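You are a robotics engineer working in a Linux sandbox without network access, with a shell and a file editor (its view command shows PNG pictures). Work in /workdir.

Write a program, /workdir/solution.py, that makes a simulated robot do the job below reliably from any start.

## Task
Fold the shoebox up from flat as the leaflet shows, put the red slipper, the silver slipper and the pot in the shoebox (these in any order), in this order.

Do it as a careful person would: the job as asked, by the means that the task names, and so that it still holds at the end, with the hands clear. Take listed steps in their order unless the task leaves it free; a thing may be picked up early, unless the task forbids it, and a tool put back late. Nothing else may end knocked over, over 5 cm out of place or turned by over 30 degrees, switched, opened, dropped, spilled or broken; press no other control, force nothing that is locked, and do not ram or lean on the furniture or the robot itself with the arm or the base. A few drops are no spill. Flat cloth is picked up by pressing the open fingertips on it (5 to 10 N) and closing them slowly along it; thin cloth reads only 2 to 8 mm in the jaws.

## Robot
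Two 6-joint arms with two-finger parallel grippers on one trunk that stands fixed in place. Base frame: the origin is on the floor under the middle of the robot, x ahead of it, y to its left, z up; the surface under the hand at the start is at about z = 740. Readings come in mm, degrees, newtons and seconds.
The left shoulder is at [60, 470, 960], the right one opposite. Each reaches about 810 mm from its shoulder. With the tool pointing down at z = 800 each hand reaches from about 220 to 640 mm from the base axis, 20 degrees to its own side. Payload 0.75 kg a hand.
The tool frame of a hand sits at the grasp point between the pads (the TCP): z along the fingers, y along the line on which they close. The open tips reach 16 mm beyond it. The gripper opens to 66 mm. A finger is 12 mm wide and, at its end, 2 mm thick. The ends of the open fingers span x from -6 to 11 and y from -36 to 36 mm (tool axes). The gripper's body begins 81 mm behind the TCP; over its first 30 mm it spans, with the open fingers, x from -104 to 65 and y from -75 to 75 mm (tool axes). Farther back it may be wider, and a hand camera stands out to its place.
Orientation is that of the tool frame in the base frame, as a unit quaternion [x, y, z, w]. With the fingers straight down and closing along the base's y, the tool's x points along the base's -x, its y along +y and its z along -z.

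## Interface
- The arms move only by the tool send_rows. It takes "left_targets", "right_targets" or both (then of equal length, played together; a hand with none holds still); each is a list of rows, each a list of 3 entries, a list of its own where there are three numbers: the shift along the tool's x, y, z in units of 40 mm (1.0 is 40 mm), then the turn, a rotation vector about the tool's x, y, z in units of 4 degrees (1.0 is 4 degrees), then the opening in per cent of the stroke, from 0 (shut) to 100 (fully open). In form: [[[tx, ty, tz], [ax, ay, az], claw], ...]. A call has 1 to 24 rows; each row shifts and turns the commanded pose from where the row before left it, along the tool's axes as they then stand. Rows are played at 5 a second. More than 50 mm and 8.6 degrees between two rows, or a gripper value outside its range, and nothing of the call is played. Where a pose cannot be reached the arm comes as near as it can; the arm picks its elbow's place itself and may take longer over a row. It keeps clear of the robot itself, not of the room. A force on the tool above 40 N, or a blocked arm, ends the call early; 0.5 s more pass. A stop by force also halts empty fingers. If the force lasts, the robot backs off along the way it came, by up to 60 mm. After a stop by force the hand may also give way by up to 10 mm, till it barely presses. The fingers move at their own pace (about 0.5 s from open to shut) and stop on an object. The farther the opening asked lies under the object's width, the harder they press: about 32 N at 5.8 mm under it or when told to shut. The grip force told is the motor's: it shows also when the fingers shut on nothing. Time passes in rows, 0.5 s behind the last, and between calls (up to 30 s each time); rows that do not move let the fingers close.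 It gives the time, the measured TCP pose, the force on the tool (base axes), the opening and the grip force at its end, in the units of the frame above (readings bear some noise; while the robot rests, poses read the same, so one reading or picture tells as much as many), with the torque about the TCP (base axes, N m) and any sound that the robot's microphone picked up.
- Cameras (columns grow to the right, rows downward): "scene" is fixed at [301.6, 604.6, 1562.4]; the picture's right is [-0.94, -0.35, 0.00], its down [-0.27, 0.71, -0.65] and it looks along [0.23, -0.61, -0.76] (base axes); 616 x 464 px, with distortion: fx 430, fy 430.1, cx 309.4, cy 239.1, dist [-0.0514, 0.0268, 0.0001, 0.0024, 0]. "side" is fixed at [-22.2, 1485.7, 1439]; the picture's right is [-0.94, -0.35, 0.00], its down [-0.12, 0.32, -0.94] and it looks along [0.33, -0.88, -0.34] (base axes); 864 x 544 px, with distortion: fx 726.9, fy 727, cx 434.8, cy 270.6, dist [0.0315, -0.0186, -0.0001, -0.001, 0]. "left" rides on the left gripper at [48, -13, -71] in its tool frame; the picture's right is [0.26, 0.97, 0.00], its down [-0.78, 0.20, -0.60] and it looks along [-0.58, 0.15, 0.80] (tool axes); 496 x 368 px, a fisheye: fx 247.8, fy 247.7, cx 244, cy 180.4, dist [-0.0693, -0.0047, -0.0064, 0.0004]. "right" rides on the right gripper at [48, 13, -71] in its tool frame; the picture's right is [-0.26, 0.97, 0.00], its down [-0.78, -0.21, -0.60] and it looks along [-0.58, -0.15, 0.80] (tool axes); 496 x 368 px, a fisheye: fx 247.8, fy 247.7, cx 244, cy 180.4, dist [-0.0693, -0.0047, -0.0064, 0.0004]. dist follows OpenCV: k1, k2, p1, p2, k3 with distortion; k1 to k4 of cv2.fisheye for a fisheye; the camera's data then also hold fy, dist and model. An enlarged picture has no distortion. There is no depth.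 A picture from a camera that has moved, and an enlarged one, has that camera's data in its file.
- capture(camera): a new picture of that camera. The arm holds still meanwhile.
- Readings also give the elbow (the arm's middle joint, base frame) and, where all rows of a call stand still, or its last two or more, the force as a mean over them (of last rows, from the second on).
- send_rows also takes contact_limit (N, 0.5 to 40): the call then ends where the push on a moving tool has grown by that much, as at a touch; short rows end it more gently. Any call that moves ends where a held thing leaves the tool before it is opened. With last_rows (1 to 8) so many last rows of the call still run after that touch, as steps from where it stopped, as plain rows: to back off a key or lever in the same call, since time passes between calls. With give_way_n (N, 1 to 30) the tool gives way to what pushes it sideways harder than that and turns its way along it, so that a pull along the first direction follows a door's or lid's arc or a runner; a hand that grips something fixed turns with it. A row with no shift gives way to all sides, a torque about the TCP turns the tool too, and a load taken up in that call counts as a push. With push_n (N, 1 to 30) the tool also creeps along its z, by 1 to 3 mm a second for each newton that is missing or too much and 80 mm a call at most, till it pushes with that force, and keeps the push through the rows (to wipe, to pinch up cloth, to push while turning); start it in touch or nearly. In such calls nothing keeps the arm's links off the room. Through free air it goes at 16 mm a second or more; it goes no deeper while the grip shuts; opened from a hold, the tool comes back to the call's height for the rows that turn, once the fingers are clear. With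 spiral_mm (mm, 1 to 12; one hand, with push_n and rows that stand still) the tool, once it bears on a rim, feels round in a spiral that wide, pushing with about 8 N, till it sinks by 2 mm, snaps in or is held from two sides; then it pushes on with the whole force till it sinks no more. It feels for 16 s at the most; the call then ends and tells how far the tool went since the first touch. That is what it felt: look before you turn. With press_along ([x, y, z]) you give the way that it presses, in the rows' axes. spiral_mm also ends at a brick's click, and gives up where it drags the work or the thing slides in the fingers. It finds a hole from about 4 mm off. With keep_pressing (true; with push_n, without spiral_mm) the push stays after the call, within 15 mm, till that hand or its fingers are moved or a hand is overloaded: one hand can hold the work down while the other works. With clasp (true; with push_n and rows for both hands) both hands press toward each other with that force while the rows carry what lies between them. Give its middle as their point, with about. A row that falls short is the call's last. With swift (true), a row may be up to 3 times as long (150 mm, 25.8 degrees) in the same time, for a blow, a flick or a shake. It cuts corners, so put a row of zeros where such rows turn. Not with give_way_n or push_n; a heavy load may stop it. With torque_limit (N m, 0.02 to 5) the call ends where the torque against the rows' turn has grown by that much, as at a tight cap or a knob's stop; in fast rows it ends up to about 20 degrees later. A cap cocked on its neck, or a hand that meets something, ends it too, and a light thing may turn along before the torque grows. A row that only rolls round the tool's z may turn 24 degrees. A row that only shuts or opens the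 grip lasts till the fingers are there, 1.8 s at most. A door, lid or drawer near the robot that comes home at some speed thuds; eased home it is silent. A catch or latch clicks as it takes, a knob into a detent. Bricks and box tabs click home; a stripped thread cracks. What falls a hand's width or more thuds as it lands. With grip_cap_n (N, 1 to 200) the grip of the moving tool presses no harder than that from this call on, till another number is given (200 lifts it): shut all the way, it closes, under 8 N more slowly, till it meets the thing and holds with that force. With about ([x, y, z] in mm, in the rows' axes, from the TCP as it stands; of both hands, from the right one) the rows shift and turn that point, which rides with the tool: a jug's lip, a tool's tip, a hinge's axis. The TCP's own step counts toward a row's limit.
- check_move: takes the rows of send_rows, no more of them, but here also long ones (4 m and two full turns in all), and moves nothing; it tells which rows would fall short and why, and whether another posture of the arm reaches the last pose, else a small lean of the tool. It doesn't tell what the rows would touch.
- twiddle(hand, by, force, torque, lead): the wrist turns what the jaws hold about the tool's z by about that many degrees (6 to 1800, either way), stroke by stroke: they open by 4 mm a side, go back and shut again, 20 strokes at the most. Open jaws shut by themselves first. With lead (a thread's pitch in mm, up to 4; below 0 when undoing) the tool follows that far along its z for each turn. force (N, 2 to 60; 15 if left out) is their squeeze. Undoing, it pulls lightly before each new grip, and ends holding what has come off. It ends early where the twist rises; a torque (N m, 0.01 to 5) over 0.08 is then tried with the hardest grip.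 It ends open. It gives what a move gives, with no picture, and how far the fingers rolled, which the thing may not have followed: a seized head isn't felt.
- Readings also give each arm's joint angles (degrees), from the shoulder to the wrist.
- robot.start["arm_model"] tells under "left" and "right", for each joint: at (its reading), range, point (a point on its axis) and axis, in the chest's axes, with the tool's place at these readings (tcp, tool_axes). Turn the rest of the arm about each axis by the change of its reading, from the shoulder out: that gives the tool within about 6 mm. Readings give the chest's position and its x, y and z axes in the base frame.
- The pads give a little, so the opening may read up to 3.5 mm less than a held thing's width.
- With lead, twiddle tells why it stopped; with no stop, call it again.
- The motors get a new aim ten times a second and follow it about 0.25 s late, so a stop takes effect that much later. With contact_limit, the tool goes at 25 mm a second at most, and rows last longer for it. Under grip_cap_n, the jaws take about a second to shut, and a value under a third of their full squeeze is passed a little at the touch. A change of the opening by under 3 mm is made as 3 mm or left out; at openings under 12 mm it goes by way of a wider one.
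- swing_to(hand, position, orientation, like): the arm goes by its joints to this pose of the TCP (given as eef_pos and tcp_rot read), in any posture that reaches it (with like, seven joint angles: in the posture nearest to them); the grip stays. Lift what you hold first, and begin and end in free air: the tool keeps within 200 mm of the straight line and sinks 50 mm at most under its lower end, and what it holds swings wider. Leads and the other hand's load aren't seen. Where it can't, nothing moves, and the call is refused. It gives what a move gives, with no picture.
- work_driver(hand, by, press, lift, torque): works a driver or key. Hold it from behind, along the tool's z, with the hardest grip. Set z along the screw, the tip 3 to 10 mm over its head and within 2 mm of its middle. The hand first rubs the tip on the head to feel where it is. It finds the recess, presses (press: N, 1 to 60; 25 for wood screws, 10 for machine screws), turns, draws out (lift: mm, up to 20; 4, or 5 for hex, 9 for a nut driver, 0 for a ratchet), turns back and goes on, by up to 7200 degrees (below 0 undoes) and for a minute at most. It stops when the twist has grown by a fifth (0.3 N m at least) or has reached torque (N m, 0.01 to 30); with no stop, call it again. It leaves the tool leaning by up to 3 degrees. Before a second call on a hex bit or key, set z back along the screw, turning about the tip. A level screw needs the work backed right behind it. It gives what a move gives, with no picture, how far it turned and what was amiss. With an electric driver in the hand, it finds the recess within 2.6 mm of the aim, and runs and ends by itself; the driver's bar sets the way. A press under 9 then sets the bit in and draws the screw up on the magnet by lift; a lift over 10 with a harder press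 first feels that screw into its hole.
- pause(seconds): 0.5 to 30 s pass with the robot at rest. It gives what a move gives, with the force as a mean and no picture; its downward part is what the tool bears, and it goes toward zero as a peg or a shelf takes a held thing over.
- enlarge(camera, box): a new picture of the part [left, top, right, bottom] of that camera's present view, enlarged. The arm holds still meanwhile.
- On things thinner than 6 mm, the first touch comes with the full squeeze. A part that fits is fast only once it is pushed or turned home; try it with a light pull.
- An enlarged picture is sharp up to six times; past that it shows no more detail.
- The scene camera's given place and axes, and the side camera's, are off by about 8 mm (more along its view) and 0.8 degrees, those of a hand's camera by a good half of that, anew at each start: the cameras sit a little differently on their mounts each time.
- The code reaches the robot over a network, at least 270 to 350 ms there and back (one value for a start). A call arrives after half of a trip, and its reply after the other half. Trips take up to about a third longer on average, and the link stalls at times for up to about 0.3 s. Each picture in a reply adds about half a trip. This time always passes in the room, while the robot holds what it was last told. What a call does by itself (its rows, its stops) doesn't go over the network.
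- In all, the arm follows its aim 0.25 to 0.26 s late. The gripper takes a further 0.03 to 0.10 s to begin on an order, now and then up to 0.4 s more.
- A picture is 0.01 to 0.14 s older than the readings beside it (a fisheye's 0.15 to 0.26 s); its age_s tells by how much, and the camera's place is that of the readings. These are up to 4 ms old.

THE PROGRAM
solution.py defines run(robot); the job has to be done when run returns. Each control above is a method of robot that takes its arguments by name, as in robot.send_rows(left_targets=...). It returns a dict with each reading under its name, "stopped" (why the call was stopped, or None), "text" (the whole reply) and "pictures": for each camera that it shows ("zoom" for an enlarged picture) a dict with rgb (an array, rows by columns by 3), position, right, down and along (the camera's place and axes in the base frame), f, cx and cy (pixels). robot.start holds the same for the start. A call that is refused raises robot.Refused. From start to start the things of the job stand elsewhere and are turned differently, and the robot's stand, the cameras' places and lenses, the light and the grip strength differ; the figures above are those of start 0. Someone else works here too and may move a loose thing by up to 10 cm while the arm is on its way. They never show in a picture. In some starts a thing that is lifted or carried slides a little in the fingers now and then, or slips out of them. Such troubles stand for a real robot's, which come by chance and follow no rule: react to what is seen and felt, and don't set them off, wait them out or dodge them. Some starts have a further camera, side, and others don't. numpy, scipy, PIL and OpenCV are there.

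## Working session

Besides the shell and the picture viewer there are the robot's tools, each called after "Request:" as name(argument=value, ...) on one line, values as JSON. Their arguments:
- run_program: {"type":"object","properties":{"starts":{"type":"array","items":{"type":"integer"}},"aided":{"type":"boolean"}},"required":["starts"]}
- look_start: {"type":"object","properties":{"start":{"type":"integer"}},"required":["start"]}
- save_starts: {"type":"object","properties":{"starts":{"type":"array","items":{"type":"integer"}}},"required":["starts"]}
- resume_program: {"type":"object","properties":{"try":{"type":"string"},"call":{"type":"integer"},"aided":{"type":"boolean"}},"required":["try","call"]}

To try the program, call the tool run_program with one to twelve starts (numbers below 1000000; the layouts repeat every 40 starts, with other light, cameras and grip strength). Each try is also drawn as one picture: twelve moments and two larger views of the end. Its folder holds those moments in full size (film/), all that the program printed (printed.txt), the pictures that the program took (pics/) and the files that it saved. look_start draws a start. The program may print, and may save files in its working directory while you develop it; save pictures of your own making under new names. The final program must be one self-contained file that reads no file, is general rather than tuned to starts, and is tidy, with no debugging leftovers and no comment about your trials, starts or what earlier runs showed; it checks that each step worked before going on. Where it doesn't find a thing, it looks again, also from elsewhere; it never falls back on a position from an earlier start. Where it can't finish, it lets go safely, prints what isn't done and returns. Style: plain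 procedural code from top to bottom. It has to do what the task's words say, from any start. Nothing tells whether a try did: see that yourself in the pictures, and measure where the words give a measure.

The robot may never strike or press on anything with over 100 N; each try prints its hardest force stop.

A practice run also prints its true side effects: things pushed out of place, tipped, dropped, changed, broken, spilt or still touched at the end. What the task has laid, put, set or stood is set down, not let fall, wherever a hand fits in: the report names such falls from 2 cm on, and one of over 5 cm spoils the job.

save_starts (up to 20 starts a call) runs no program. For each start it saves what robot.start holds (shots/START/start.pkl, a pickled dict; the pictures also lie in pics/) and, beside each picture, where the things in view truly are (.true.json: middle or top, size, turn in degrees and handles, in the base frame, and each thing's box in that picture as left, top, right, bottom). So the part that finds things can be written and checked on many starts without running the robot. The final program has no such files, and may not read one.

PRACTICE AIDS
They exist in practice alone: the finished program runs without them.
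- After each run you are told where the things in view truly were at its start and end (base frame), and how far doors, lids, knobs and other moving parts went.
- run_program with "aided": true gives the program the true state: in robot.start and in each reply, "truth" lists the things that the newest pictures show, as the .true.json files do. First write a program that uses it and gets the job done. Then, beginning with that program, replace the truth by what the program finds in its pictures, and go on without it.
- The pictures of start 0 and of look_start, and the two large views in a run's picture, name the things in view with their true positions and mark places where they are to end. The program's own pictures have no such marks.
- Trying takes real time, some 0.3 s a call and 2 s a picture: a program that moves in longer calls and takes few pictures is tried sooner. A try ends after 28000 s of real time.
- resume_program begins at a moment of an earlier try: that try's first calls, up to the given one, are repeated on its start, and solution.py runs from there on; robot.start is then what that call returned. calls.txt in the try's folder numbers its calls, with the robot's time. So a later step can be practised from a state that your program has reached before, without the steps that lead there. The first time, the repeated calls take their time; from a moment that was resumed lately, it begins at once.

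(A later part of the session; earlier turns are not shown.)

View /workdir/runs/048_start61/film.png

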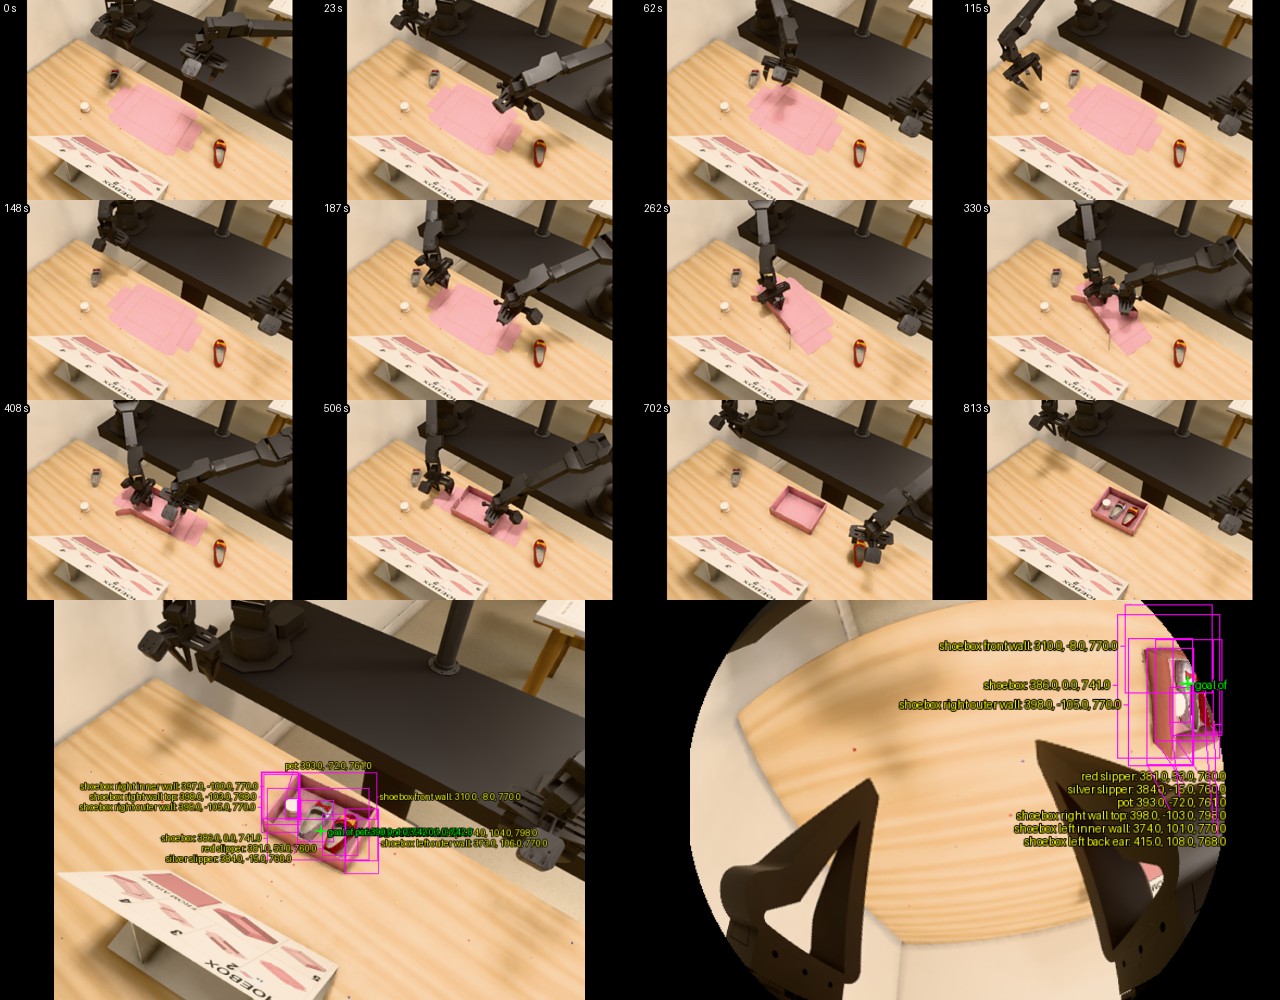

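```bash
cd /workdir; ls; wc -l src/*.py; cat src/a_base.py
```

```text
dev
pics
runs
shots
solution.py
src
start0
tools
view
  362 src/a_base.py
  380 src/b_see.py
  247 src/c_look.py
  202 src/d_fold.py
  138 src/e_plan.py
  144 src/f_pack.py
   95 src/g_run.py
 1568 total
"""Fold the shoebox as the leaflet shows, then put the two slippers and the pot in it.

Lengths are in mm, forces in N, joint angles in radians and all other angles in degrees.
The box frame has u across the box (away from the robot), v along it (to the left) and z up from the table.
"""
import re
from contextlib import suppress
from types import SimpleNamespace

import cv2
import numpy as np
from scipy.ndimage import distance_transform_edt, map_coordinates
from scipy.optimize import least_squares
from scipy.spatial.transform import Rotation

HANDS = ('left', 'right')
SIDE = {'left': 1, 'right': -1}
OTHER = {'left': 'right', 'right': 'left'}
U, V, W = np.eye(3)
TABLE = 740.0
TIP = 16.0
OPEN = 66.0
NO_FORCE = np.zeros(3)

S = SimpleNamespace()


class Stuck(Exception):
    """The job cannot go on."""


class Halted(Exception):
    """A move has ended early."""


# ---------------------------------------------------------------- geometry

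def sin(degrees):
    return np.sin(np.radians(degrees))


def cos(degrees):
    return np.cos(np.radians(degrees))


def about_y(a):
    return np.array([[np.cos(a), 0, np.sin(a)], [0, 1, 0], [-np.sin(a), 0, np.cos(a)]])


def about_z(a):
    return np.array([[np.cos(a), -np.sin(a), 0], [np.sin(a), np.cos(a), 0], [0, 0, 1]])


def heading(degrees):
    return np.array([cos(degrees), sin(degrees), 0])


def frame(rotation, position):
    T = np.eye(4)
    T[:3, :3], T[:3, 3] = rotation, position
    return T


def nudge(x):
    """The frame for a shift x[:3] and a rotation vector x[3:] in degrees."""
    return frame(Rotation.from_rotvec(np.radians(x[3:])).as_matrix(), x[:3])


def on_table(place):
    """The frame of a place (x, y, turn) on the table."""
    return frame(about_z(np.radians(place[2])), [place[0], place[1], TABLE])


def apply(T, points):
    return np.asarray(points, float) @ T[:3, :3].T + T[:3, 3]


def shifted(T, shift):
    return frame(T[:3, :3], T[:3, 3] + shift)


def tool_pose(point, along, across, offset=0.0):
    """The tool pose with the fingers along `along`, closing along `across`, and `point` level with
    the fingertips, `offset` from their middle."""
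    z = along / np.linalg.norm(along)
    y = across - z * (across @ z)
    y = y / np.linalg.norm(y)
    return frame(np.column_stack([np.cross(y, z), y, z]), np.asarray(point, float) - y * offset - z * TIP)


def step_count(A, B, mm, degrees):
    turn = np.degrees(Rotation.from_matrix(B[:3, :3] @ A[:3, :3].T).magnitude())
    return max(1, int(np.ceil(max(np.linalg.norm(B[:3, 3] - A[:3, 3]) / mm, turn / degrees) - 1e-6)))


def between(A, B, share):
    turn = Rotation.from_matrix(B[:3, :3] @ A[:3, :3].T).as_rotvec()
    return frame(Rotation.from_rotvec(turn * share).as_matrix() @ A[:3, :3], A[:3, 3] + (B[:3, 3] - A[:3, 3]) * share)


# ---------------------------------------------------------------- the arms

SHOULDER = {hand: np.array([60, 470 * SIDE[hand], 960.0]) for hand in HANDS}
UPPER_ARM, FOREARM, WRIST_TO_TCP, ELBOW_OFFSET = 305.85, 300.0, 199.8, np.radians(11.23)
JOINT_LOW = np.radians([-170, -100, 6, -170, -100, -168])
JOINT_HIGH = np.radians([170, 67, 172, 170, 120, 168])
REACH = 578.0
# The platform that carries the arms: its front edge, its top and its underside, with a margin.
PLATFORM_X, PLATFORM_Z, PLATFORM_LOW = 178.0, 855.0, 775.0
# Outer points of a hand in its tool frame: the rail, the camera, the housing opposite the camera, and the fingers.
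HAND_HULL = np.array([[x, side * y, z] for side in (1, -1) for x, y, z in (
    (0, 75, -81), (66, 25, -65), (-104, 22, -81), (0, 36, TIP), (0, 44, -14), (0, 53, -50), (0, 0, -WRIST_TO_TCP))])
# Joint stiffness (N m per radian), and how far a joint rests off its aim (degrees), at no load and per N m of it.
STIFFNESS = np.array([210, 330, 300, 85, 85, 15.0])
SAG, SAG_PER_LOAD = np.array([0, 0, 0, 0, -0.1, -0.1]), np.array([0, -0.19, -0.09, -0.69, -0.64, 0])
DRAG, DRAG_PER_LOAD = np.array([0.16, 0.63, 0.39, 0.16, 0.2, 0.24]), np.array([0, 0.07, 0, 0.2, 0.19, 0])


def chain(hand, q):
    """The tool pose at the joint angles q, a point on each joint's axis, and the axes."""
    s, shoulder = SIDE[hand], SHOULDER[hand]
    base = about_z(-s * q[0])
    elbow = shoulder + base @ about_y(q[1] + ELBOW_OFFSET) @ W * UPPER_ARM
    forearm = base @ about_y(q[1] + q[2])
    wrist = elbow + forearm @ W * FOREARM
    rolled = forearm @ about_z(-s * q[3])
    tool = rolled @ about_y(q[4]) @ about_z(-s * q[5])
    points = np.array([shoulder, shoulder, elbow, wrist, wrist, wrist])
    axes = np.array([-s * W, base @ V, base @ V, -s * forearm @ W, rolled @ V, -s * tool @ W])
    return frame(tool, wrist + tool @ W * WRIST_TO_TCP), points, axes


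def wrist_reach(hand, T):
    return T[..., :3, 3] - T[..., :3, 2] * WRIST_TO_TCP - SHOULDER[hand]


def joints_for(hand, T):
    """The joint angles for one tool pose or an array of them."""
    s = SIDE[hand]
    x, y, z = np.moveaxis(wrist_reach(hand, T), -1, 0)
    azimuth, out = np.arctan2(y, x), np.hypot(x, y)
    bend = np.arccos(np.clip((out ** 2 + z ** 2 - UPPER_ARM ** 2 - FOREARM ** 2) / (2 * UPPER_ARM * FOREARM), -1, 1))
    raised = np.arctan2(out, z) - np.arctan2(FOREARM * np.sin(bend), UPPER_ARM + FOREARM * np.cos(bend))
    pitch = raised + bend
    ca, sa, cp, sp = np.cos(azimuth), np.sin(azimuth), np.cos(pitch), np.sin(pitch)
    forearm = np.moveaxis(np.array([[ca * cp, sa * cp, -sp], [-sa, ca, 0 * ca], [ca * sp, sa * sp, cp]]), (0, 1), (-2, -1))
    M = forearm @ T[..., :3, :3]
    return np.stack([-s * azimuth, raised - ELBOW_OFFSET, bend + ELBOW_OFFSET, -s * np.arctan2(M[..., 1, 2], M[..., 0, 2]),
                     np.arccos(np.clip(M[..., 2, 2], -1, 1)), -s * np.arctan2(M[..., 2, 1], -M[..., 2, 0])], -1)


def slack(hand, T):
    """By how much (about mm) the arm can hold these poses within its reach and joints, clear of its platform."""
    q = joints_for(hand, T)
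    hull = T[..., :3, :3] @ HAND_HULL.T + T[..., :3, 3:]
    return np.min([REACH - np.linalg.norm(wrist_reach(hand, T), axis=-1),
                   2 * np.degrees(np.minimum(q - JOINT_LOW, JOINT_HIGH - q).min(-1)),
                   2 * (np.degrees(q[..., 4]) - 8),
                   np.maximum(hull[..., 0, :] - PLATFORM_X, hull[..., 2, :] - PLATFORM_Z).min(-1)], axis=0) - S.caution


def command_for(hand, q, sense, force=NO_FORCE):
    """The pose to command so that the soft joints rest at q and the fingertips push with `force`.
    `sense` (-1 to 1) is the way that each joint last moved, against its friction."""
    T, points, axes = chain(hand, q)

    def torques(at, push):
        return (axes * np.cross(at - points, push)).sum(1) / 1000

    weight = torques(apply(T, [-8, 0, 80 - WRIST_TO_TCP]), -8.83 * W)
    weight[:3] += torques((points[2] + points[3]) / 2, -6.87 * W)[:3]
    weight[:2] += torques((points[1] + points[2]) / 2, -7.85 * W)[:2]
    lag = SAG + SAG_PER_LOAD * weight + sense * (DRAG + DRAG_PER_LOAD * abs(weight))
    return chain(hand, q + np.radians(lag) + torques(apply(T, W * TIP), force) / STIFFNESS)[0]


def true_pose(hand, q, errors=None):
    """Where the tool truly is at the readings q. The errors are six joint offsets, six of the arm's
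    base and six of the camera's mount."""
    errors = S.arm[hand].errors if errors is None else errors
    return base_error(errors) @ chain(hand, q + np.radians(errors[:6]))[0]


def base_error(errors):
    middle = on_table([400, 0, 0])
    return middle @ nudge(errors[6:12]) @ np.linalg.inv(middle)


def readings_for(hand, T):
    errors = S.arm[hand].errors
    return joints_for(hand, np.linalg.inv(base_error(errors)) @ T) - np.radians(errors[:6])


def read_pose(hand):
    return frame(Rotation.from_quat(S.reply[hand + '_tcp_rot']).as_matrix(), S.reply[hand + '_eef_pos'])


def here(hand):
    return true_pose(hand, joints_for(hand, read_pose(hand)))


def opening(hand):
    return S.reply[hand + '_opening']


# ---------------------------------------------------------------- moving

def way(pose=None, jaws=None, force=None):
    """A waypoint. What is left out stays as it was."""
    return pose, jaws, force


def take_stock(hand):
    """Go on from where the hand is, pushing on nothing."""
    arm = S.arm[hand]
    arm.q, arm.sense, arm.force = joints_for(hand, read_pose(hand)), np.zeros(6), NO_FORCE
    arm.goal = true_pose(hand, arm.q)
    arm.aim = arm.command = command_for(hand, arm.q, 0)


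def plan_commands(hand, waypoints, mm, degrees):
    """The commanded poses and openings that lead the true tool through the waypoints."""
    arm, commands = S.arm[hand], []
    for pose, jaws, force in waypoints:
        pose = arm.goal if pose is None else pose
        jaws = arm.jaws if jaws is None else jaws
        force = arm.force if force is None else force
        if min(jaws, arm.jaws) < 12:
            arm.jaws = jaws
        count = max(step_count(arm.goal, pose, mm, degrees), int(np.linalg.norm(force - arm.force) / 6))
        for share in np.arange(1, count + 1) / count:
            q = readings_for(hand, between(arm.goal, pose, share))
            arm.sense, arm.q = np.clip(arm.sense + np.degrees(q - arm.q) / 0.06, -1, 1), q
            commands.append((command_for(hand, q, arm.sense, arm.force + (force - arm.force) * share),
                             arm.jaws + (jaws - arm.jaws) * share))
        arm.goal, arm.jaws, arm.force = pose, jaws, force
    return commands


def rows_for(commands):
    """Rows for each hand from its present command on, of equal number, and the command after each row."""
    rows, after = {hand: [] for hand in commands}, {hand: [S.arm[hand].command] for hand in commands}
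    for k in range(max(map(len, commands.values()))):
        ends = {hand: c[min(k, len(c) - 1)] for hand, c in commands.items()}
        count = max(step_count(after[hand][-1], end[0], 45, 8) for hand, end in ends.items())
        for hand, (pose, jaws) in ends.items():
            start = after[hand][-1]
            for share in np.arange(1, count + 1) / count:
                after[hand].append(between(start, pose, share))
                step = np.linalg.inv(after[hand][-2]) @ after[hand][-1]
                turn = np.degrees(Rotation.from_matrix(step[:3, :3]).as_rotvec())
                rows[hand].append([(step[:3, 3] / 40).tolist(), (turn / 4).tolist(), float(np.clip(jaws / OPEN * 100, 0, 100))])
    return rows, after


def note(reply):
    """Keep a reply, and tell why its move ended early. A stop takes the push off both arms."""
    S.reply = reply
    S.heard += reply.get('heard') or ''
    if reply['stopped']:
        for hand in HANDS:
            S.arm[hand].command = command_for(hand, joints_for(hand, read_pose(hand)), 0)
    return reply['stopped'] or ('out of reach' if 'out of reach' in reply['text'] else None)


def play(commands, persist, **options):
    """Send the commands. With `persist`, go on when something springs out of the jaws."""
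    for hand in HANDS:
        arm = S.arm[hand]
        if hand not in commands and arm.force.any() and not np.allclose(arm.command, arm.aim):
            rows = rows_for({hand: [(arm.aim, arm.jaws)]})[0][hand]
            arm.command = arm.aim
            if note(S.robot.send_rows(**{hand + '_targets': rows})):
                arm.aim = arm.command
    rows, after = rows_for(commands)
    for first in range(0, len(next(iter(rows.values()))), 24):
        for hand in rows:
            S.arm[hand].command = after[hand][min(first + 24, len(rows[hand]))]
        stop = note(S.robot.send_rows(**{hand + '_targets': r[first:first + 24] for hand, r in rows.items()}, **options))
        if stop and persist and 'held thing' in stop:
            done = first + int(re.search(r'row (\d+)', stop).group(1))
            rest = {hand: [(pose, row[2] / 100 * OPEN) for pose, row in zip(after[hand][done:], rows[hand][done - 1:])]
                    for hand in rows}
            return play(rest, persist - 1, **options)
        if stop:
            for hand in rows:
                take_stock(hand)
            raise Halted(stop)


def move_both(paths, mm=15, degrees=7, wait=0, persist=6, **options):
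    """Lead the hands through their waypoints, by at most `mm` and `degrees` a row."""
    commands = {}
    for hand, waypoints in paths.items():
        commands[hand] = plan_commands(hand, waypoints, mm, degrees)
        commands[hand] += commands[hand][-1:] * wait
        S.arm[hand].aim = commands[hand][-1][0]
    play(commands, persist, **options)


def move(hand, *waypoints, **options):
    move_both({hand: waypoints}, **options)


def swing(hand, T):
    """Go to T through free air by the joints. False if the robot finds no way."""
    arm = S.arm[hand]
    q = readings_for(hand, T)
    sense = np.clip(np.degrees(q - arm.q) / 0.5, -1, 1)
    command = command_for(hand, q, sense)
    try:
        reply = S.robot.swing_to(hand=hand, position=command[:3, 3].tolist(), like=np.insert(np.degrees(q), 2, 0).tolist(),
                                 orientation=Rotation.from_matrix(command[:3, :3]).as_quat().tolist())
    except S.robot.Refused:
        return False
    arm.q, arm.sense, arm.goal, arm.force, arm.command, arm.aim = q, sense, T, NO_FORCE, command, command
    if note(reply):
        take_stock(hand)
        return False
    return True


def lifted(T, height):
    """T, raised if need be so that its fingertips are `height` over the table."""
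    return shifted(T, W * max(0, TABLE + TIP + height - T[2, 3]))


def rise(hand, height=110):
    """Stop pushing and lift the fingertips to this height."""
    arm = S.arm[hand]
    for _ in range(3):
        if arm.goal[2, 3] < TABLE + TIP + height - 1 or arm.force.any():
            with suppress(Halted):
                move(hand, way(force=NO_FORCE), way(lifted(arm.goal, 20)), way(lifted(arm.goal, height)), mm=22)


def let_go(hand, jaws=30):
    """Open the jaws where they are, and rise."""
    with suppress(Halted):
        move(hand, way(jaws=max(jaws, opening(hand)), force=NO_FORCE), wait=2, grip_cap_n=200)
    rise(hand)


def rest_pose(hand):
    return tool_pose([330, 380 * SIDE[hand], TABLE + 220], -W, V)


def travel(hand, T, jaws=None, height=110):
    """Rise, and swing to a pose over T."""
    rise(hand, height)
    if jaws is not None and abs(jaws - S.arm[hand].jaws) > 1:
        move(hand, way(jaws=jaws), grip_cap_n=200)
    if not (swing(hand, lifted(T, height)) or swing(hand, rest_pose(hand)) and swing(hand, lifted(T, height))):
        raise Halted(f'the place is out of reach for the {hand} arm')


def park(hand):
    if not np.allclose(S.arm[hand].goal, rest_pose(hand)):
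        with suppress(Halted):
            travel(hand, rest_pose(hand))
```

```bash
cd /workdir; cat src/b_see.py
```

```text
# ---------------------------------------------------------------- pictures

# The map of the table: its near right corner, its size in cells and the size of a cell.
MAP_X, MAP_Y, MAP_SHAPE, CELL = 60.0, -720.0, (200, 360), 4.0


def picture(camera):
    """A new picture, with the camera's best known pose."""
    shot = S.robot.capture(camera=camera)['pictures'][camera]
    light = np.log(cv2.GaussianBlur(shot['rgb'].astype(np.float32), (0, 0), 0.7) + 8)
    view = SimpleNamespace(camera=camera, lens=shot, pose=camera_frame(shot), light=light)
    view.magenta = light[..., 0] + light[..., 2] - 2 * light[..., 1]
    view.lit = light[..., 0] > np.percentile(light[..., 0], 80) - 1.15
    if camera in HANDS:
        view.q = joints_for(camera, view.pose @ np.linalg.inv(S.arm[camera].mount))
        view.pose = camera_pose(camera, view.q, S.arm[camera].errors)
    return view


def camera_frame(shot):
    axes = np.column_stack([shot['right'], shot['down'], shot['along']])
    return frame(Rotation.from_matrix(axes).as_matrix(), shot['position'])


def camera_pose(hand, q, errors):
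    return true_pose(hand, q, errors) @ nudge(errors[12:]) @ S.arm[hand].mount


def cast(eye, points, level=TABLE):
    """Where the lines of sight to these points cross a level."""
    return (eye + (points - eye) * ((eye[2] - level) / (eye[2] - points[..., 2:])))[..., :2]


def pixels(view, points, pose=None):
    """Where points of the base frame show in the picture; far outside it if they do not."""
    lens, pose = view.lens, view.pose if pose is None else pose
    x, y, z = np.moveaxis((points - pose[:3, 3]) @ pose[:3, :3], -1, 0)
    k = lens.get('dist', np.zeros(5))
    angle = np.arctan2(np.hypot(x, y), z)
    if lens.get('model') == 'fisheye':
        scale = angle * np.polyval([k[3], k[2], k[1], k[0], 1], angle ** 2) / (np.hypot(x, y) + 1e-9)
        a, b, unseen = x * scale, y * scale, angle > 1.0
    else:
        a, b, unseen = x / np.maximum(z, 1), y / np.maximum(z, 1), angle > 0.85
        r2 = a * a + b * b
        gain = np.polyval([k[4], k[1], k[0], 1], r2)
        a, b = a * gain + 2 * k[2] * a * b + k[3] * (r2 + 2 * a * a), b * gain + 2 * k[3] * a * b + k[2] * (r2 + 2 * b * b)
    place = np.stack([lens['f'] * a + lens['cx'], lens.get('fy', lens['f']) * b + lens['cy']], -1)
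    for level in (PLATFORM_LOW, PLATFORM_Z):
        unseen |= cast(pose[:3, 3], points, level)[..., 0] < PLATFORM_X
    place[unseen] = -1000
    return place


def sample(image, places, outside=0.0):
    return map_coordinates(image.astype(np.float32), [places[..., 1], places[..., 0]], order=1, cval=outside)


def disc(radius):
    return cv2.getStructuringElement(cv2.MORPH_ELLIPSE, (2 * radius + 1, 2 * radius + 1))


def map_points():
    i, j = np.indices(MAP_SHAPE)
    return np.stack([MAP_X + i * CELL, MAP_Y + j * CELL, np.full(MAP_SHAPE, TABLE)], -1)


def on_map(layer, points):
    """The values of a map at points of the base frame."""
    return map_coordinates(layer, [(points[..., 0] - MAP_X) / CELL, (points[..., 1] - MAP_Y) / CELL], order=1, mode='nearest')


# ---------------------------------------------------------------- the box

CARD = 1.7
HALF_WIDTH, HALF_LENGTH, EAR_HINGE, WALL = 76.0, 105.7, 103.4, 57.0
WALL_EDGE, FLAP_EDGE = 133.2, 223.0
WALL_NAME = {-1: 'front', 1: 'back'}
# Creasing a long wall bends its ears outward by about this angle.
EAR_SPLAY = -38


def box_panels():
    """Each panel of the blank: its parent, the direction in which it leaves it, its hinge's distance
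    from the middle, and its outline as it lies flat, beginning at one end of the hinge."""
    panels = {'floor': (None, U, 0, [(-76, -105.7), (76, -105.7), (76, 105.7), (-76, 105.7)])}
    ear = np.array([(131.7, 103.4), (128.5, 152), (116, 174.3), (82, 174.3), (78.3, 170.5), (78.3, 103.4)])
    for across, wall in WALL_NAME.items():
        outline = np.array([(76, -103.4), (133.2, -103.4), (133.2, 103.4), (76, 103.4)]) * [across, 1]
        panels[wall] = ('floor', U * across, HALF_WIDTH, outline)
        for hand, s in SIDE.items():
            panels[f'{hand} {wall} ear'] = (wall, V * s, EAR_HINGE, ear * [across, s])
    for hand, s in SIDE.items():
        parent = 'floor'
        for name, near, far, wide, narrow in (('outer', 105.7, 162.7, 77.2, 77.2), ('top', 162.7, 167.6, 74.5, 74.5),
                                              ('inner', 167.6, 223, 74.5, 71)):
            outline = np.array([(wide, near), (narrow, far), (-narrow, far), (-wide, near)]) * [1, s]
            panels[f'{hand} {name}'] = (parent, V * s, near, outline)
            parent = f'{hand} {name}'
    return {name: SimpleNamespace(parent=parent, out=out, hinge=hinge, outline=np.c_[outline, np.zeros(len(outline))])
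            for name, (parent, out, hinge, outline) in panels.items()}


PANELS = box_panels()


def panel_frames(place, folds):
    """For each panel, the frame that carries its flat outline to where it stands."""
    frames = {}
    for name, panel in PANELS.items():
        if panel.parent is None:
            frames[name] = shifted(on_table(place), W * CARD / 2)
        else:
            turn = Rotation.from_rotvec(np.cross(panel.out, W) * np.radians(folds[name])).as_matrix()
            frames[name] = frames[panel.parent] @ frame(turn, (np.eye(3) - turn) @ panel.out * panel.hinge)
    return frames


def faces(eye, place, folds):
    """As panel_frames, for the face of each panel that is turned to the eye."""
    return {name: shifted(T, T[:3, 2] * CARD / 2 * np.sign((eye - T[:3, 3]) @ T[:3, 2]))
            for name, T in panel_frames(place, folds).items()}


def shadow(eye, place, folds, cell, size):
    """The part of the table that the box hides from the eye, as a square map round the box's middle."""
    mask = np.zeros((size, size), np.uint8)
    for name, T in faces(eye, place, folds).items():
        corners = (cast(eye, apply(T, PANELS[name].outline)) - place[:2]) / cell + size // 2
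        cv2.fillConvexPoly(mask, np.round(corners[:, ::-1] * 16).astype(np.int32), 1, shift=4)
    return mask


def box_cover(points, place, folds, eye):
    """Whether the box hides these points of the table from the eye."""
    cells = np.moveaxis(points[..., :2] - place[:2], -1, 0) / 2 + 250
    return map_coordinates(shadow(eye, place, folds, 2.0, 500), cells, order=0)


def edge_marks(name):
    """Marks along a flat panel's edges: each a point, one beside it on the edge and one inside the panel."""
    outline, marks = PANELS[name].outline, []
    for a, b in zip(outline, np.roll(outline, -1, 0)):
        length = np.linalg.norm(b - a)
        if length < 9:
            continue
        along = (b - a) / length
        inward = np.cross(W, along) * np.sign(np.cross(W, along) @ (outline.mean(0) - a))
        for point in a + np.linspace(2.5, length - 2.5, int(length / 4))[:, None] * along:
            tab = abs(point[1]) > FLAP_EDGE - 1 and 24 < abs(point[0]) < 57
            if not tab:
                marks.append([point, point + along, point + inward])
    return np.array(marks)


MARKS = {name: edge_marks(name) for name in PANELS}


def outline_marks(eye, place, folds):
    """For each panel, the marks that the eye sees against the table."""
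    mask, chosen = shadow(eye, place, folds, 1.0, 900), {}
    for name, T in faces(eye, place, folds).items():
        point, beside, inside = np.moveaxis(cast(eye, apply(T, MARKS[name])), 1, 0)
        normal = (beside - point)[:, ::-1] * [1, -1]
        length = np.linalg.norm(normal, axis=1)
        normal /= length[:, None] + 1e-9
        depth = (normal * (inside - point)).sum(1)
        free = (abs(depth) > 0.2) & (length > 0.7)
        for distance in (3, 7):
            beyond = point - normal * np.sign(depth)[:, None] * distance - place[:2] + 450
            free &= map_coordinates(mask, beyond.T, order=0) == 0
        chosen[name] = MARKS[name][free]
    return chosen


def search_box(views, place, folds, shift, turn):
    """The place within `shift` and `turn` of the given one where the box best covers the pink in the pictures."""
    size, best = 161, (-np.inf, place)
    pink = 0
    for view in views:
        evidence = np.clip((view.magenta - 0.05) / 0.1, -1, 1) * view.lit
        pink = pink + sample(evidence, pixels(view, map_points()))
    pink = np.pad(np.clip(pink, -1, 1), size // 2)
    near = np.linalg.norm(map_points()[..., :2] - place[:2], axis=-1) <= shift
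    for angle in place[2] + np.arange(-turn, turn + 1, 3):
        mask = shadow(views[0].pose[:3, 3], np.r_[place[:2], angle], folds, CELL, size)
        template = 2.0 * mask - cv2.dilate(mask, np.ones((17, 17), np.uint8))
        score = np.where(near, cv2.matchTemplate(pink, template.astype(np.float32), cv2.TM_CCORR) / abs(template).sum(), -1)
        cell = np.unravel_index(score.argmax(), MAP_SHAPE)
        if score[cell] > best[0]:
            best = score[cell], np.r_[map_points()[cell][:2], angle]
    return best[1], best[0]


def fit_edges(view, project, spread, radii):
    """Find the parameters x, of about the given spread, that lay the marks project(x) on the edges of the pink.
    Gives them, their covariance, and for each mark whether it could be seen and whether it lies on an edge."""
    x = np.zeros(len(spread))
    for radius in radii:
        point, beside, inside = np.moveaxis(project(x), 1, 0)
        normal = (beside - point)[:, ::-1] * [1, -1]
        normal /= np.linalg.norm(normal, axis=1, keepdims=True) + 1e-9
        normal *= -np.sign((normal * (inside - point)).sum(1, keepdims=True))
        offsets = np.arange(-radius - 1.5, radius + 1.6, 0.5)
        line = point[:, None] + normal[:, None] * offsets[:, None]
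        magenta, lit = np.minimum(sample(view.magenta, line), 0.45), sample(view.lit, line) > 0.5
        visible = lit[:, 6:] & lit[:, :-6]
        fall = (magenta[:, :-6] - magenta[:, 6:]) * visible * (magenta[:, 6:] < 0.15)
        found = fall.max(1) > max(0.08, 0.4 * np.percentile(fall.max(1), 90))
        peak = np.maximum(fall - 0.6 * fall.max(1, keepdims=True), 0) * (abs(np.arange(fall.shape[1]) - fall.argmax(1)[:, None]) <= 4)
        target = point + normal * ((peak @ offsets[3:-3]) / (peak.sum(1) + 1e-9))[:, None]
        prior = np.diag((max(1, radius / 2) / spread) ** 2)
        for _ in range(3):
            now = project(x)[:, 0]
            miss = ((now - target) * normal).sum(1)
            slope = np.stack([((project(x + step)[:, 0] - now) * normal).sum(1) / 0.05 for step in np.eye(len(x)) * 0.05], 1)
            weight = found * (abs(slope).max(1) < 100) / (1 + (miss / max(0.6, radius / 4)) ** 2)
            information = slope.T @ (slope * weight[:, None]) + prior
            x -= np.linalg.solve(information, slope.T @ (weight * miss) + prior @ x)
    return x, np.linalg.inv(information), visible.mean(1) > 0.8, found & (abs(miss) < 1.5)


# ---------------------------------------------------------------- finding the blank and calibrating the hands

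# Poses for calibration: the camera's u, v and height over the blank, the way it faces, and the hand's lean
# toward that way and to the left of it. They are given for the left hand.
CALIBRATION_VIEWS = ((0, 170, 320, -90, 0, 0), (-30, 130, 290, 0, 10, 0), (0, 110, 290, 80, 20, 0), (-40, 60, 210, 45, 0, 22),
                     (0, 210, 220, -90, -22, 0), (-90, 100, 210, -30, -10, -20), (60, 140, 220, -140, 15, 20),
                     (40, 130, 300, -185, 15, 0))
ERROR_SPREAD = np.array([0.4, 0.4, 0.4, 2, 2.5, 2, 5, 5, 2, 0.3, 0.3, 0.3, 4, 4, 4, 0.5, 0.5, 0.5])


def view_pose(hand, eye, facing, lean, side_lean=0):
    """A tool pose with the camera at `eye`, or as near to it as the arm can bring it, ahead of the platform."""
    eye = np.r_[max(eye[0], PLATFORM_X + 70), eye[1:]]
    back = W + np.tan(np.radians(lean)) * heading(facing) + np.tan(np.radians(side_lean)) * heading(facing + 90)
    T = tool_pose(NO_FORCE, -back, heading(facing + 90))
    T = shifted(T, eye - apply(T, S.arm[hand].mount[:3, 3]))
    shifts = np.array([r * heading(a) for r in range(0, 300, 10) for a in range(0, 360, 15)])
    poses = np.repeat(T[None], len(shifts), 0)
    poses[:, :3, 3] += shifts
    return poses[np.argmax(np.minimum(slack(hand, poses), 5))]


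def find_blank():
    """Roughly where the flat blank lies."""
    views = [picture('scene')]
    for ahead, aside in ((350, 200), (450, 300), (300, 450)):
        for hand, s in SIDE.items():
            travel(hand, view_pose(hand, np.array([ahead, aside * s, TABLE + 360]), -80 * s, 5), OPEN)
            views.append(picture(hand))
            park(hand)
        place, score = search_box(views, np.array([400.0, 0, 0]), S.folds, 400, 90)
        if score > 0.4:
            return place
    raise Stuck('the flat shoebox is not to be seen')


def measure_camera(view, place, radii):
    """The camera's pose in the frame of the flat blank, and its covariance; None if the blank does not show well."""
    view.pose = camera_pose(view.camera, view.q, S.arm[view.camera].errors)
    chosen = outline_marks(view.pose[:3, 3], place, S.folds)
    marks = apply(shifted(on_table(place), W * CARD), np.concatenate(list(chosen.values())))
    pivot = shifted(np.eye(4), W * 250)

    def pose(x):
        return view.pose @ pivot @ nudge(x) @ np.linalg.inv(pivot)

    x, covariance, visible, matched = fit_edges(view, lambda x: pixels(view, marks, pose(x)), np.repeat([1.2, 0.25], 3) * radii[0], radii)
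    if matched.sum() < max(50, 0.5 * visible.sum()):
        return None
    return SimpleNamespace(view=view, pose=np.linalg.inv(on_table(place)) @ pose(x) @ pivot, pivot=pivot,
                           whiten=np.linalg.inv(np.linalg.cholesky(covariance + np.diag([0.5] * 3 + [0.1] * 3) ** 2)))


def fit_errors(sights):
    """Fit the blank's place and both arms' errors to the measured camera poses. Gives each sight's misfit."""
    def misfits(x):
        errors, rows = dict(zip(HANDS, x[3:].reshape(2, -1))), []
        for sight in sights:
            hand = sight.view.camera
            off = np.linalg.inv(on_table(x[:3]) @ sight.pose) @ camera_pose(hand, sight.view.q, errors[hand]) @ sight.pivot
            rows.append(sight.whiten @ np.r_[off[:3, 3], np.degrees(Rotation.from_matrix(off[:3, :3]).as_rotvec())])
        return np.array(rows)

    start = np.r_[S.place, S.arm['left'].errors, S.arm['right'].errors]
    x = least_squares(lambda x: np.r_[misfits(x).ravel(), x[3:] / np.tile(ERROR_SPREAD, 2)], start,
                      loss='soft_l1', f_scale=2, max_nfev=12).x
    S.place = x[:3]
    for hand, errors in zip(HANDS, x[3:].reshape(2, -1)):
        S.arm[hand].errors = errors
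        S.arm[hand].goal = true_pose(hand, S.arm[hand].q)
    return np.sqrt((misfits(x) ** 2).mean(1))


def calibrate():
    """Learn from pictures of the blank how far the hands truly are from their readings. Gives the pictures."""
    for _ in range(3):
        S.place, views, sights = find_blank(), [], []
        for hand, s in SIDE.items():
            for u, v, height, facing, lean, side_lean in CALIBRATION_VIEWS:
                eye = apply(on_table(S.place), [u, v * s, height])
                travel(hand, view_pose(hand, eye, facing * s, lean, side_lean * s))
                views.append(picture(hand))
                sight = measure_camera(views[-1], search_box(views[-1:], S.place, S.folds, 120, 12)[0], (16, 12, 8, 5, 3, 3))
                if sight:
                    sights.append(sight)
                    if sum(other.view.camera == hand for other in sights) in (1, 3):
                        fit_errors(sights)
            park(hand)
        for _ in range(2):
            good = [sight for sight, misfit in zip(sights, fit_errors(sights)) if misfit < 2.5] if sights else []
            if good:
                fit_errors(good)
            sights = list(filter(None, (measure_camera(view, S.place, (8, 5, 3, 3)) for view in views)))
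        if all(sum(sight.view.camera == hand for sight in good) >= 6 for hand in HANDS):
            return views
        for hand in HANDS:
            S.arm[hand].errors = np.zeros(18)
            S.arm[hand].goal = true_pose(hand, S.arm[hand].q)
    raise Stuck('the hands cannot be calibrated on the flat shoebox')


def map_table(views):
    """Map how far each point lies inside the table's near edge, and how far it lies from the leaflet."""
    points = map_points()
    blank = box_cover(points, S.place, S.folds, W * 1e5) > 0
    near = np.linalg.norm(points[..., :2] - S.place[:2], axis=-1) < 380
    layers = []
    for view in views:
        place = pixels(view, points)
        lit = sample(view.lit, place) > 0.99
        red, green, blue = (sample(view.light[..., k], place) for k in range(3))
        if (blank & lit).any():
            yellow = green - blue - np.median((green - blue)[blank & lit])
            layer = [yellow / np.percentile(yellow[near & lit], 75), red - np.median(red[near & lit])]
            layers.append(np.ma.array(layer, mask=[~lit, ~lit]))
    wood, bright = np.ma.median(np.ma.array(layers), 0).filled(-1)
    y = np.arange(-500, 500, 10.0)

    def step_at(edge):
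        line = np.stack([edge[0] + edge[1] * y, y], -1)
        return np.percentile(on_map(bright + 0.25 * wood, line + [5, 0]) - on_map(bright + 0.25 * wood, line - [5, 0]), 35)

    edges = np.array([(x, slope) for x in range(130, int(S.place[0]) - 60, 2) for slope in np.arange(-0.1, 0.1, 0.005)])
    steps = np.array([step_at(edge) for edge in edges])
    farthest = edges[steps >= min(0.07, steps.max()), 0].max()
    x, slope = edges[np.argmax(steps * (edges[:, 0] > farthest - 14))]
    S.inside_table = points[..., 0] - x - slope * points[..., 1]
    other = (wood < 0.55) & (wood > -1) & (points[..., 0] > S.place[0]) & (cv2.dilate(np.uint8(blank), disc(1)) == 0)
    _, labels, stats, _ = cv2.connectedComponentsWithStats(cv2.morphologyEx(np.uint8(other), cv2.MORPH_OPEN, disc(7)))
    large = 1 + np.flatnonzero(stats[1:, cv2.CC_STAT_AREA] * CELL ** 2 > 15000)
    leaflet = cv2.dilate(np.uint8(np.isin(labels, large)), disc(5)) & other
    S.off_leaflet = (distance_transform_edt(1 - leaflet) - distance_transform_edt(leaflet)) * CELL


def mask_fingers(views):
    """Note the part of each hand's picture that its open fingers leave free: there the table shows its colours."""
    for hand in HANDS:
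        count = 0
        for view in (view for view in views if view.camera == hand):
            colourful = np.ptp(view.light, axis=-1)
            count = count + (view.lit & (colourful > 0.5 * np.median(colourful[view.lit])))
        _, labels, stats, _ = cv2.connectedComponentsWithStats(cv2.morphologyEx(np.uint8(count >= 2), cv2.MORPH_OPEN, disc(4)))
        free = np.uint8(labels == 1 + stats[1:, cv2.CC_STAT_AREA].argmax())
        S.arm[hand].clear_view = cv2.erode(cv2.morphologyEx(free, cv2.MORPH_CLOSE, disc(9)), disc(4))


def begin(robot):
    S.robot, S.reply, S.heard, S.arm = robot, robot.start, '', {}
    S.folds = {name: 0.0 for name in PANELS if name != 'floor'}
    S.things, S.box_seen, S.doubt, S.caution = {}, True, None, 0
    for hand in HANDS:
        mount = np.linalg.inv(read_pose(hand)) @ camera_frame(robot.start['pictures'][hand])
        S.arm[hand] = SimpleNamespace(mount=mount, errors=np.zeros(18), jaws=opening(hand))
        take_stock(hand)
    for hand in HANDS:
        park(hand)
```

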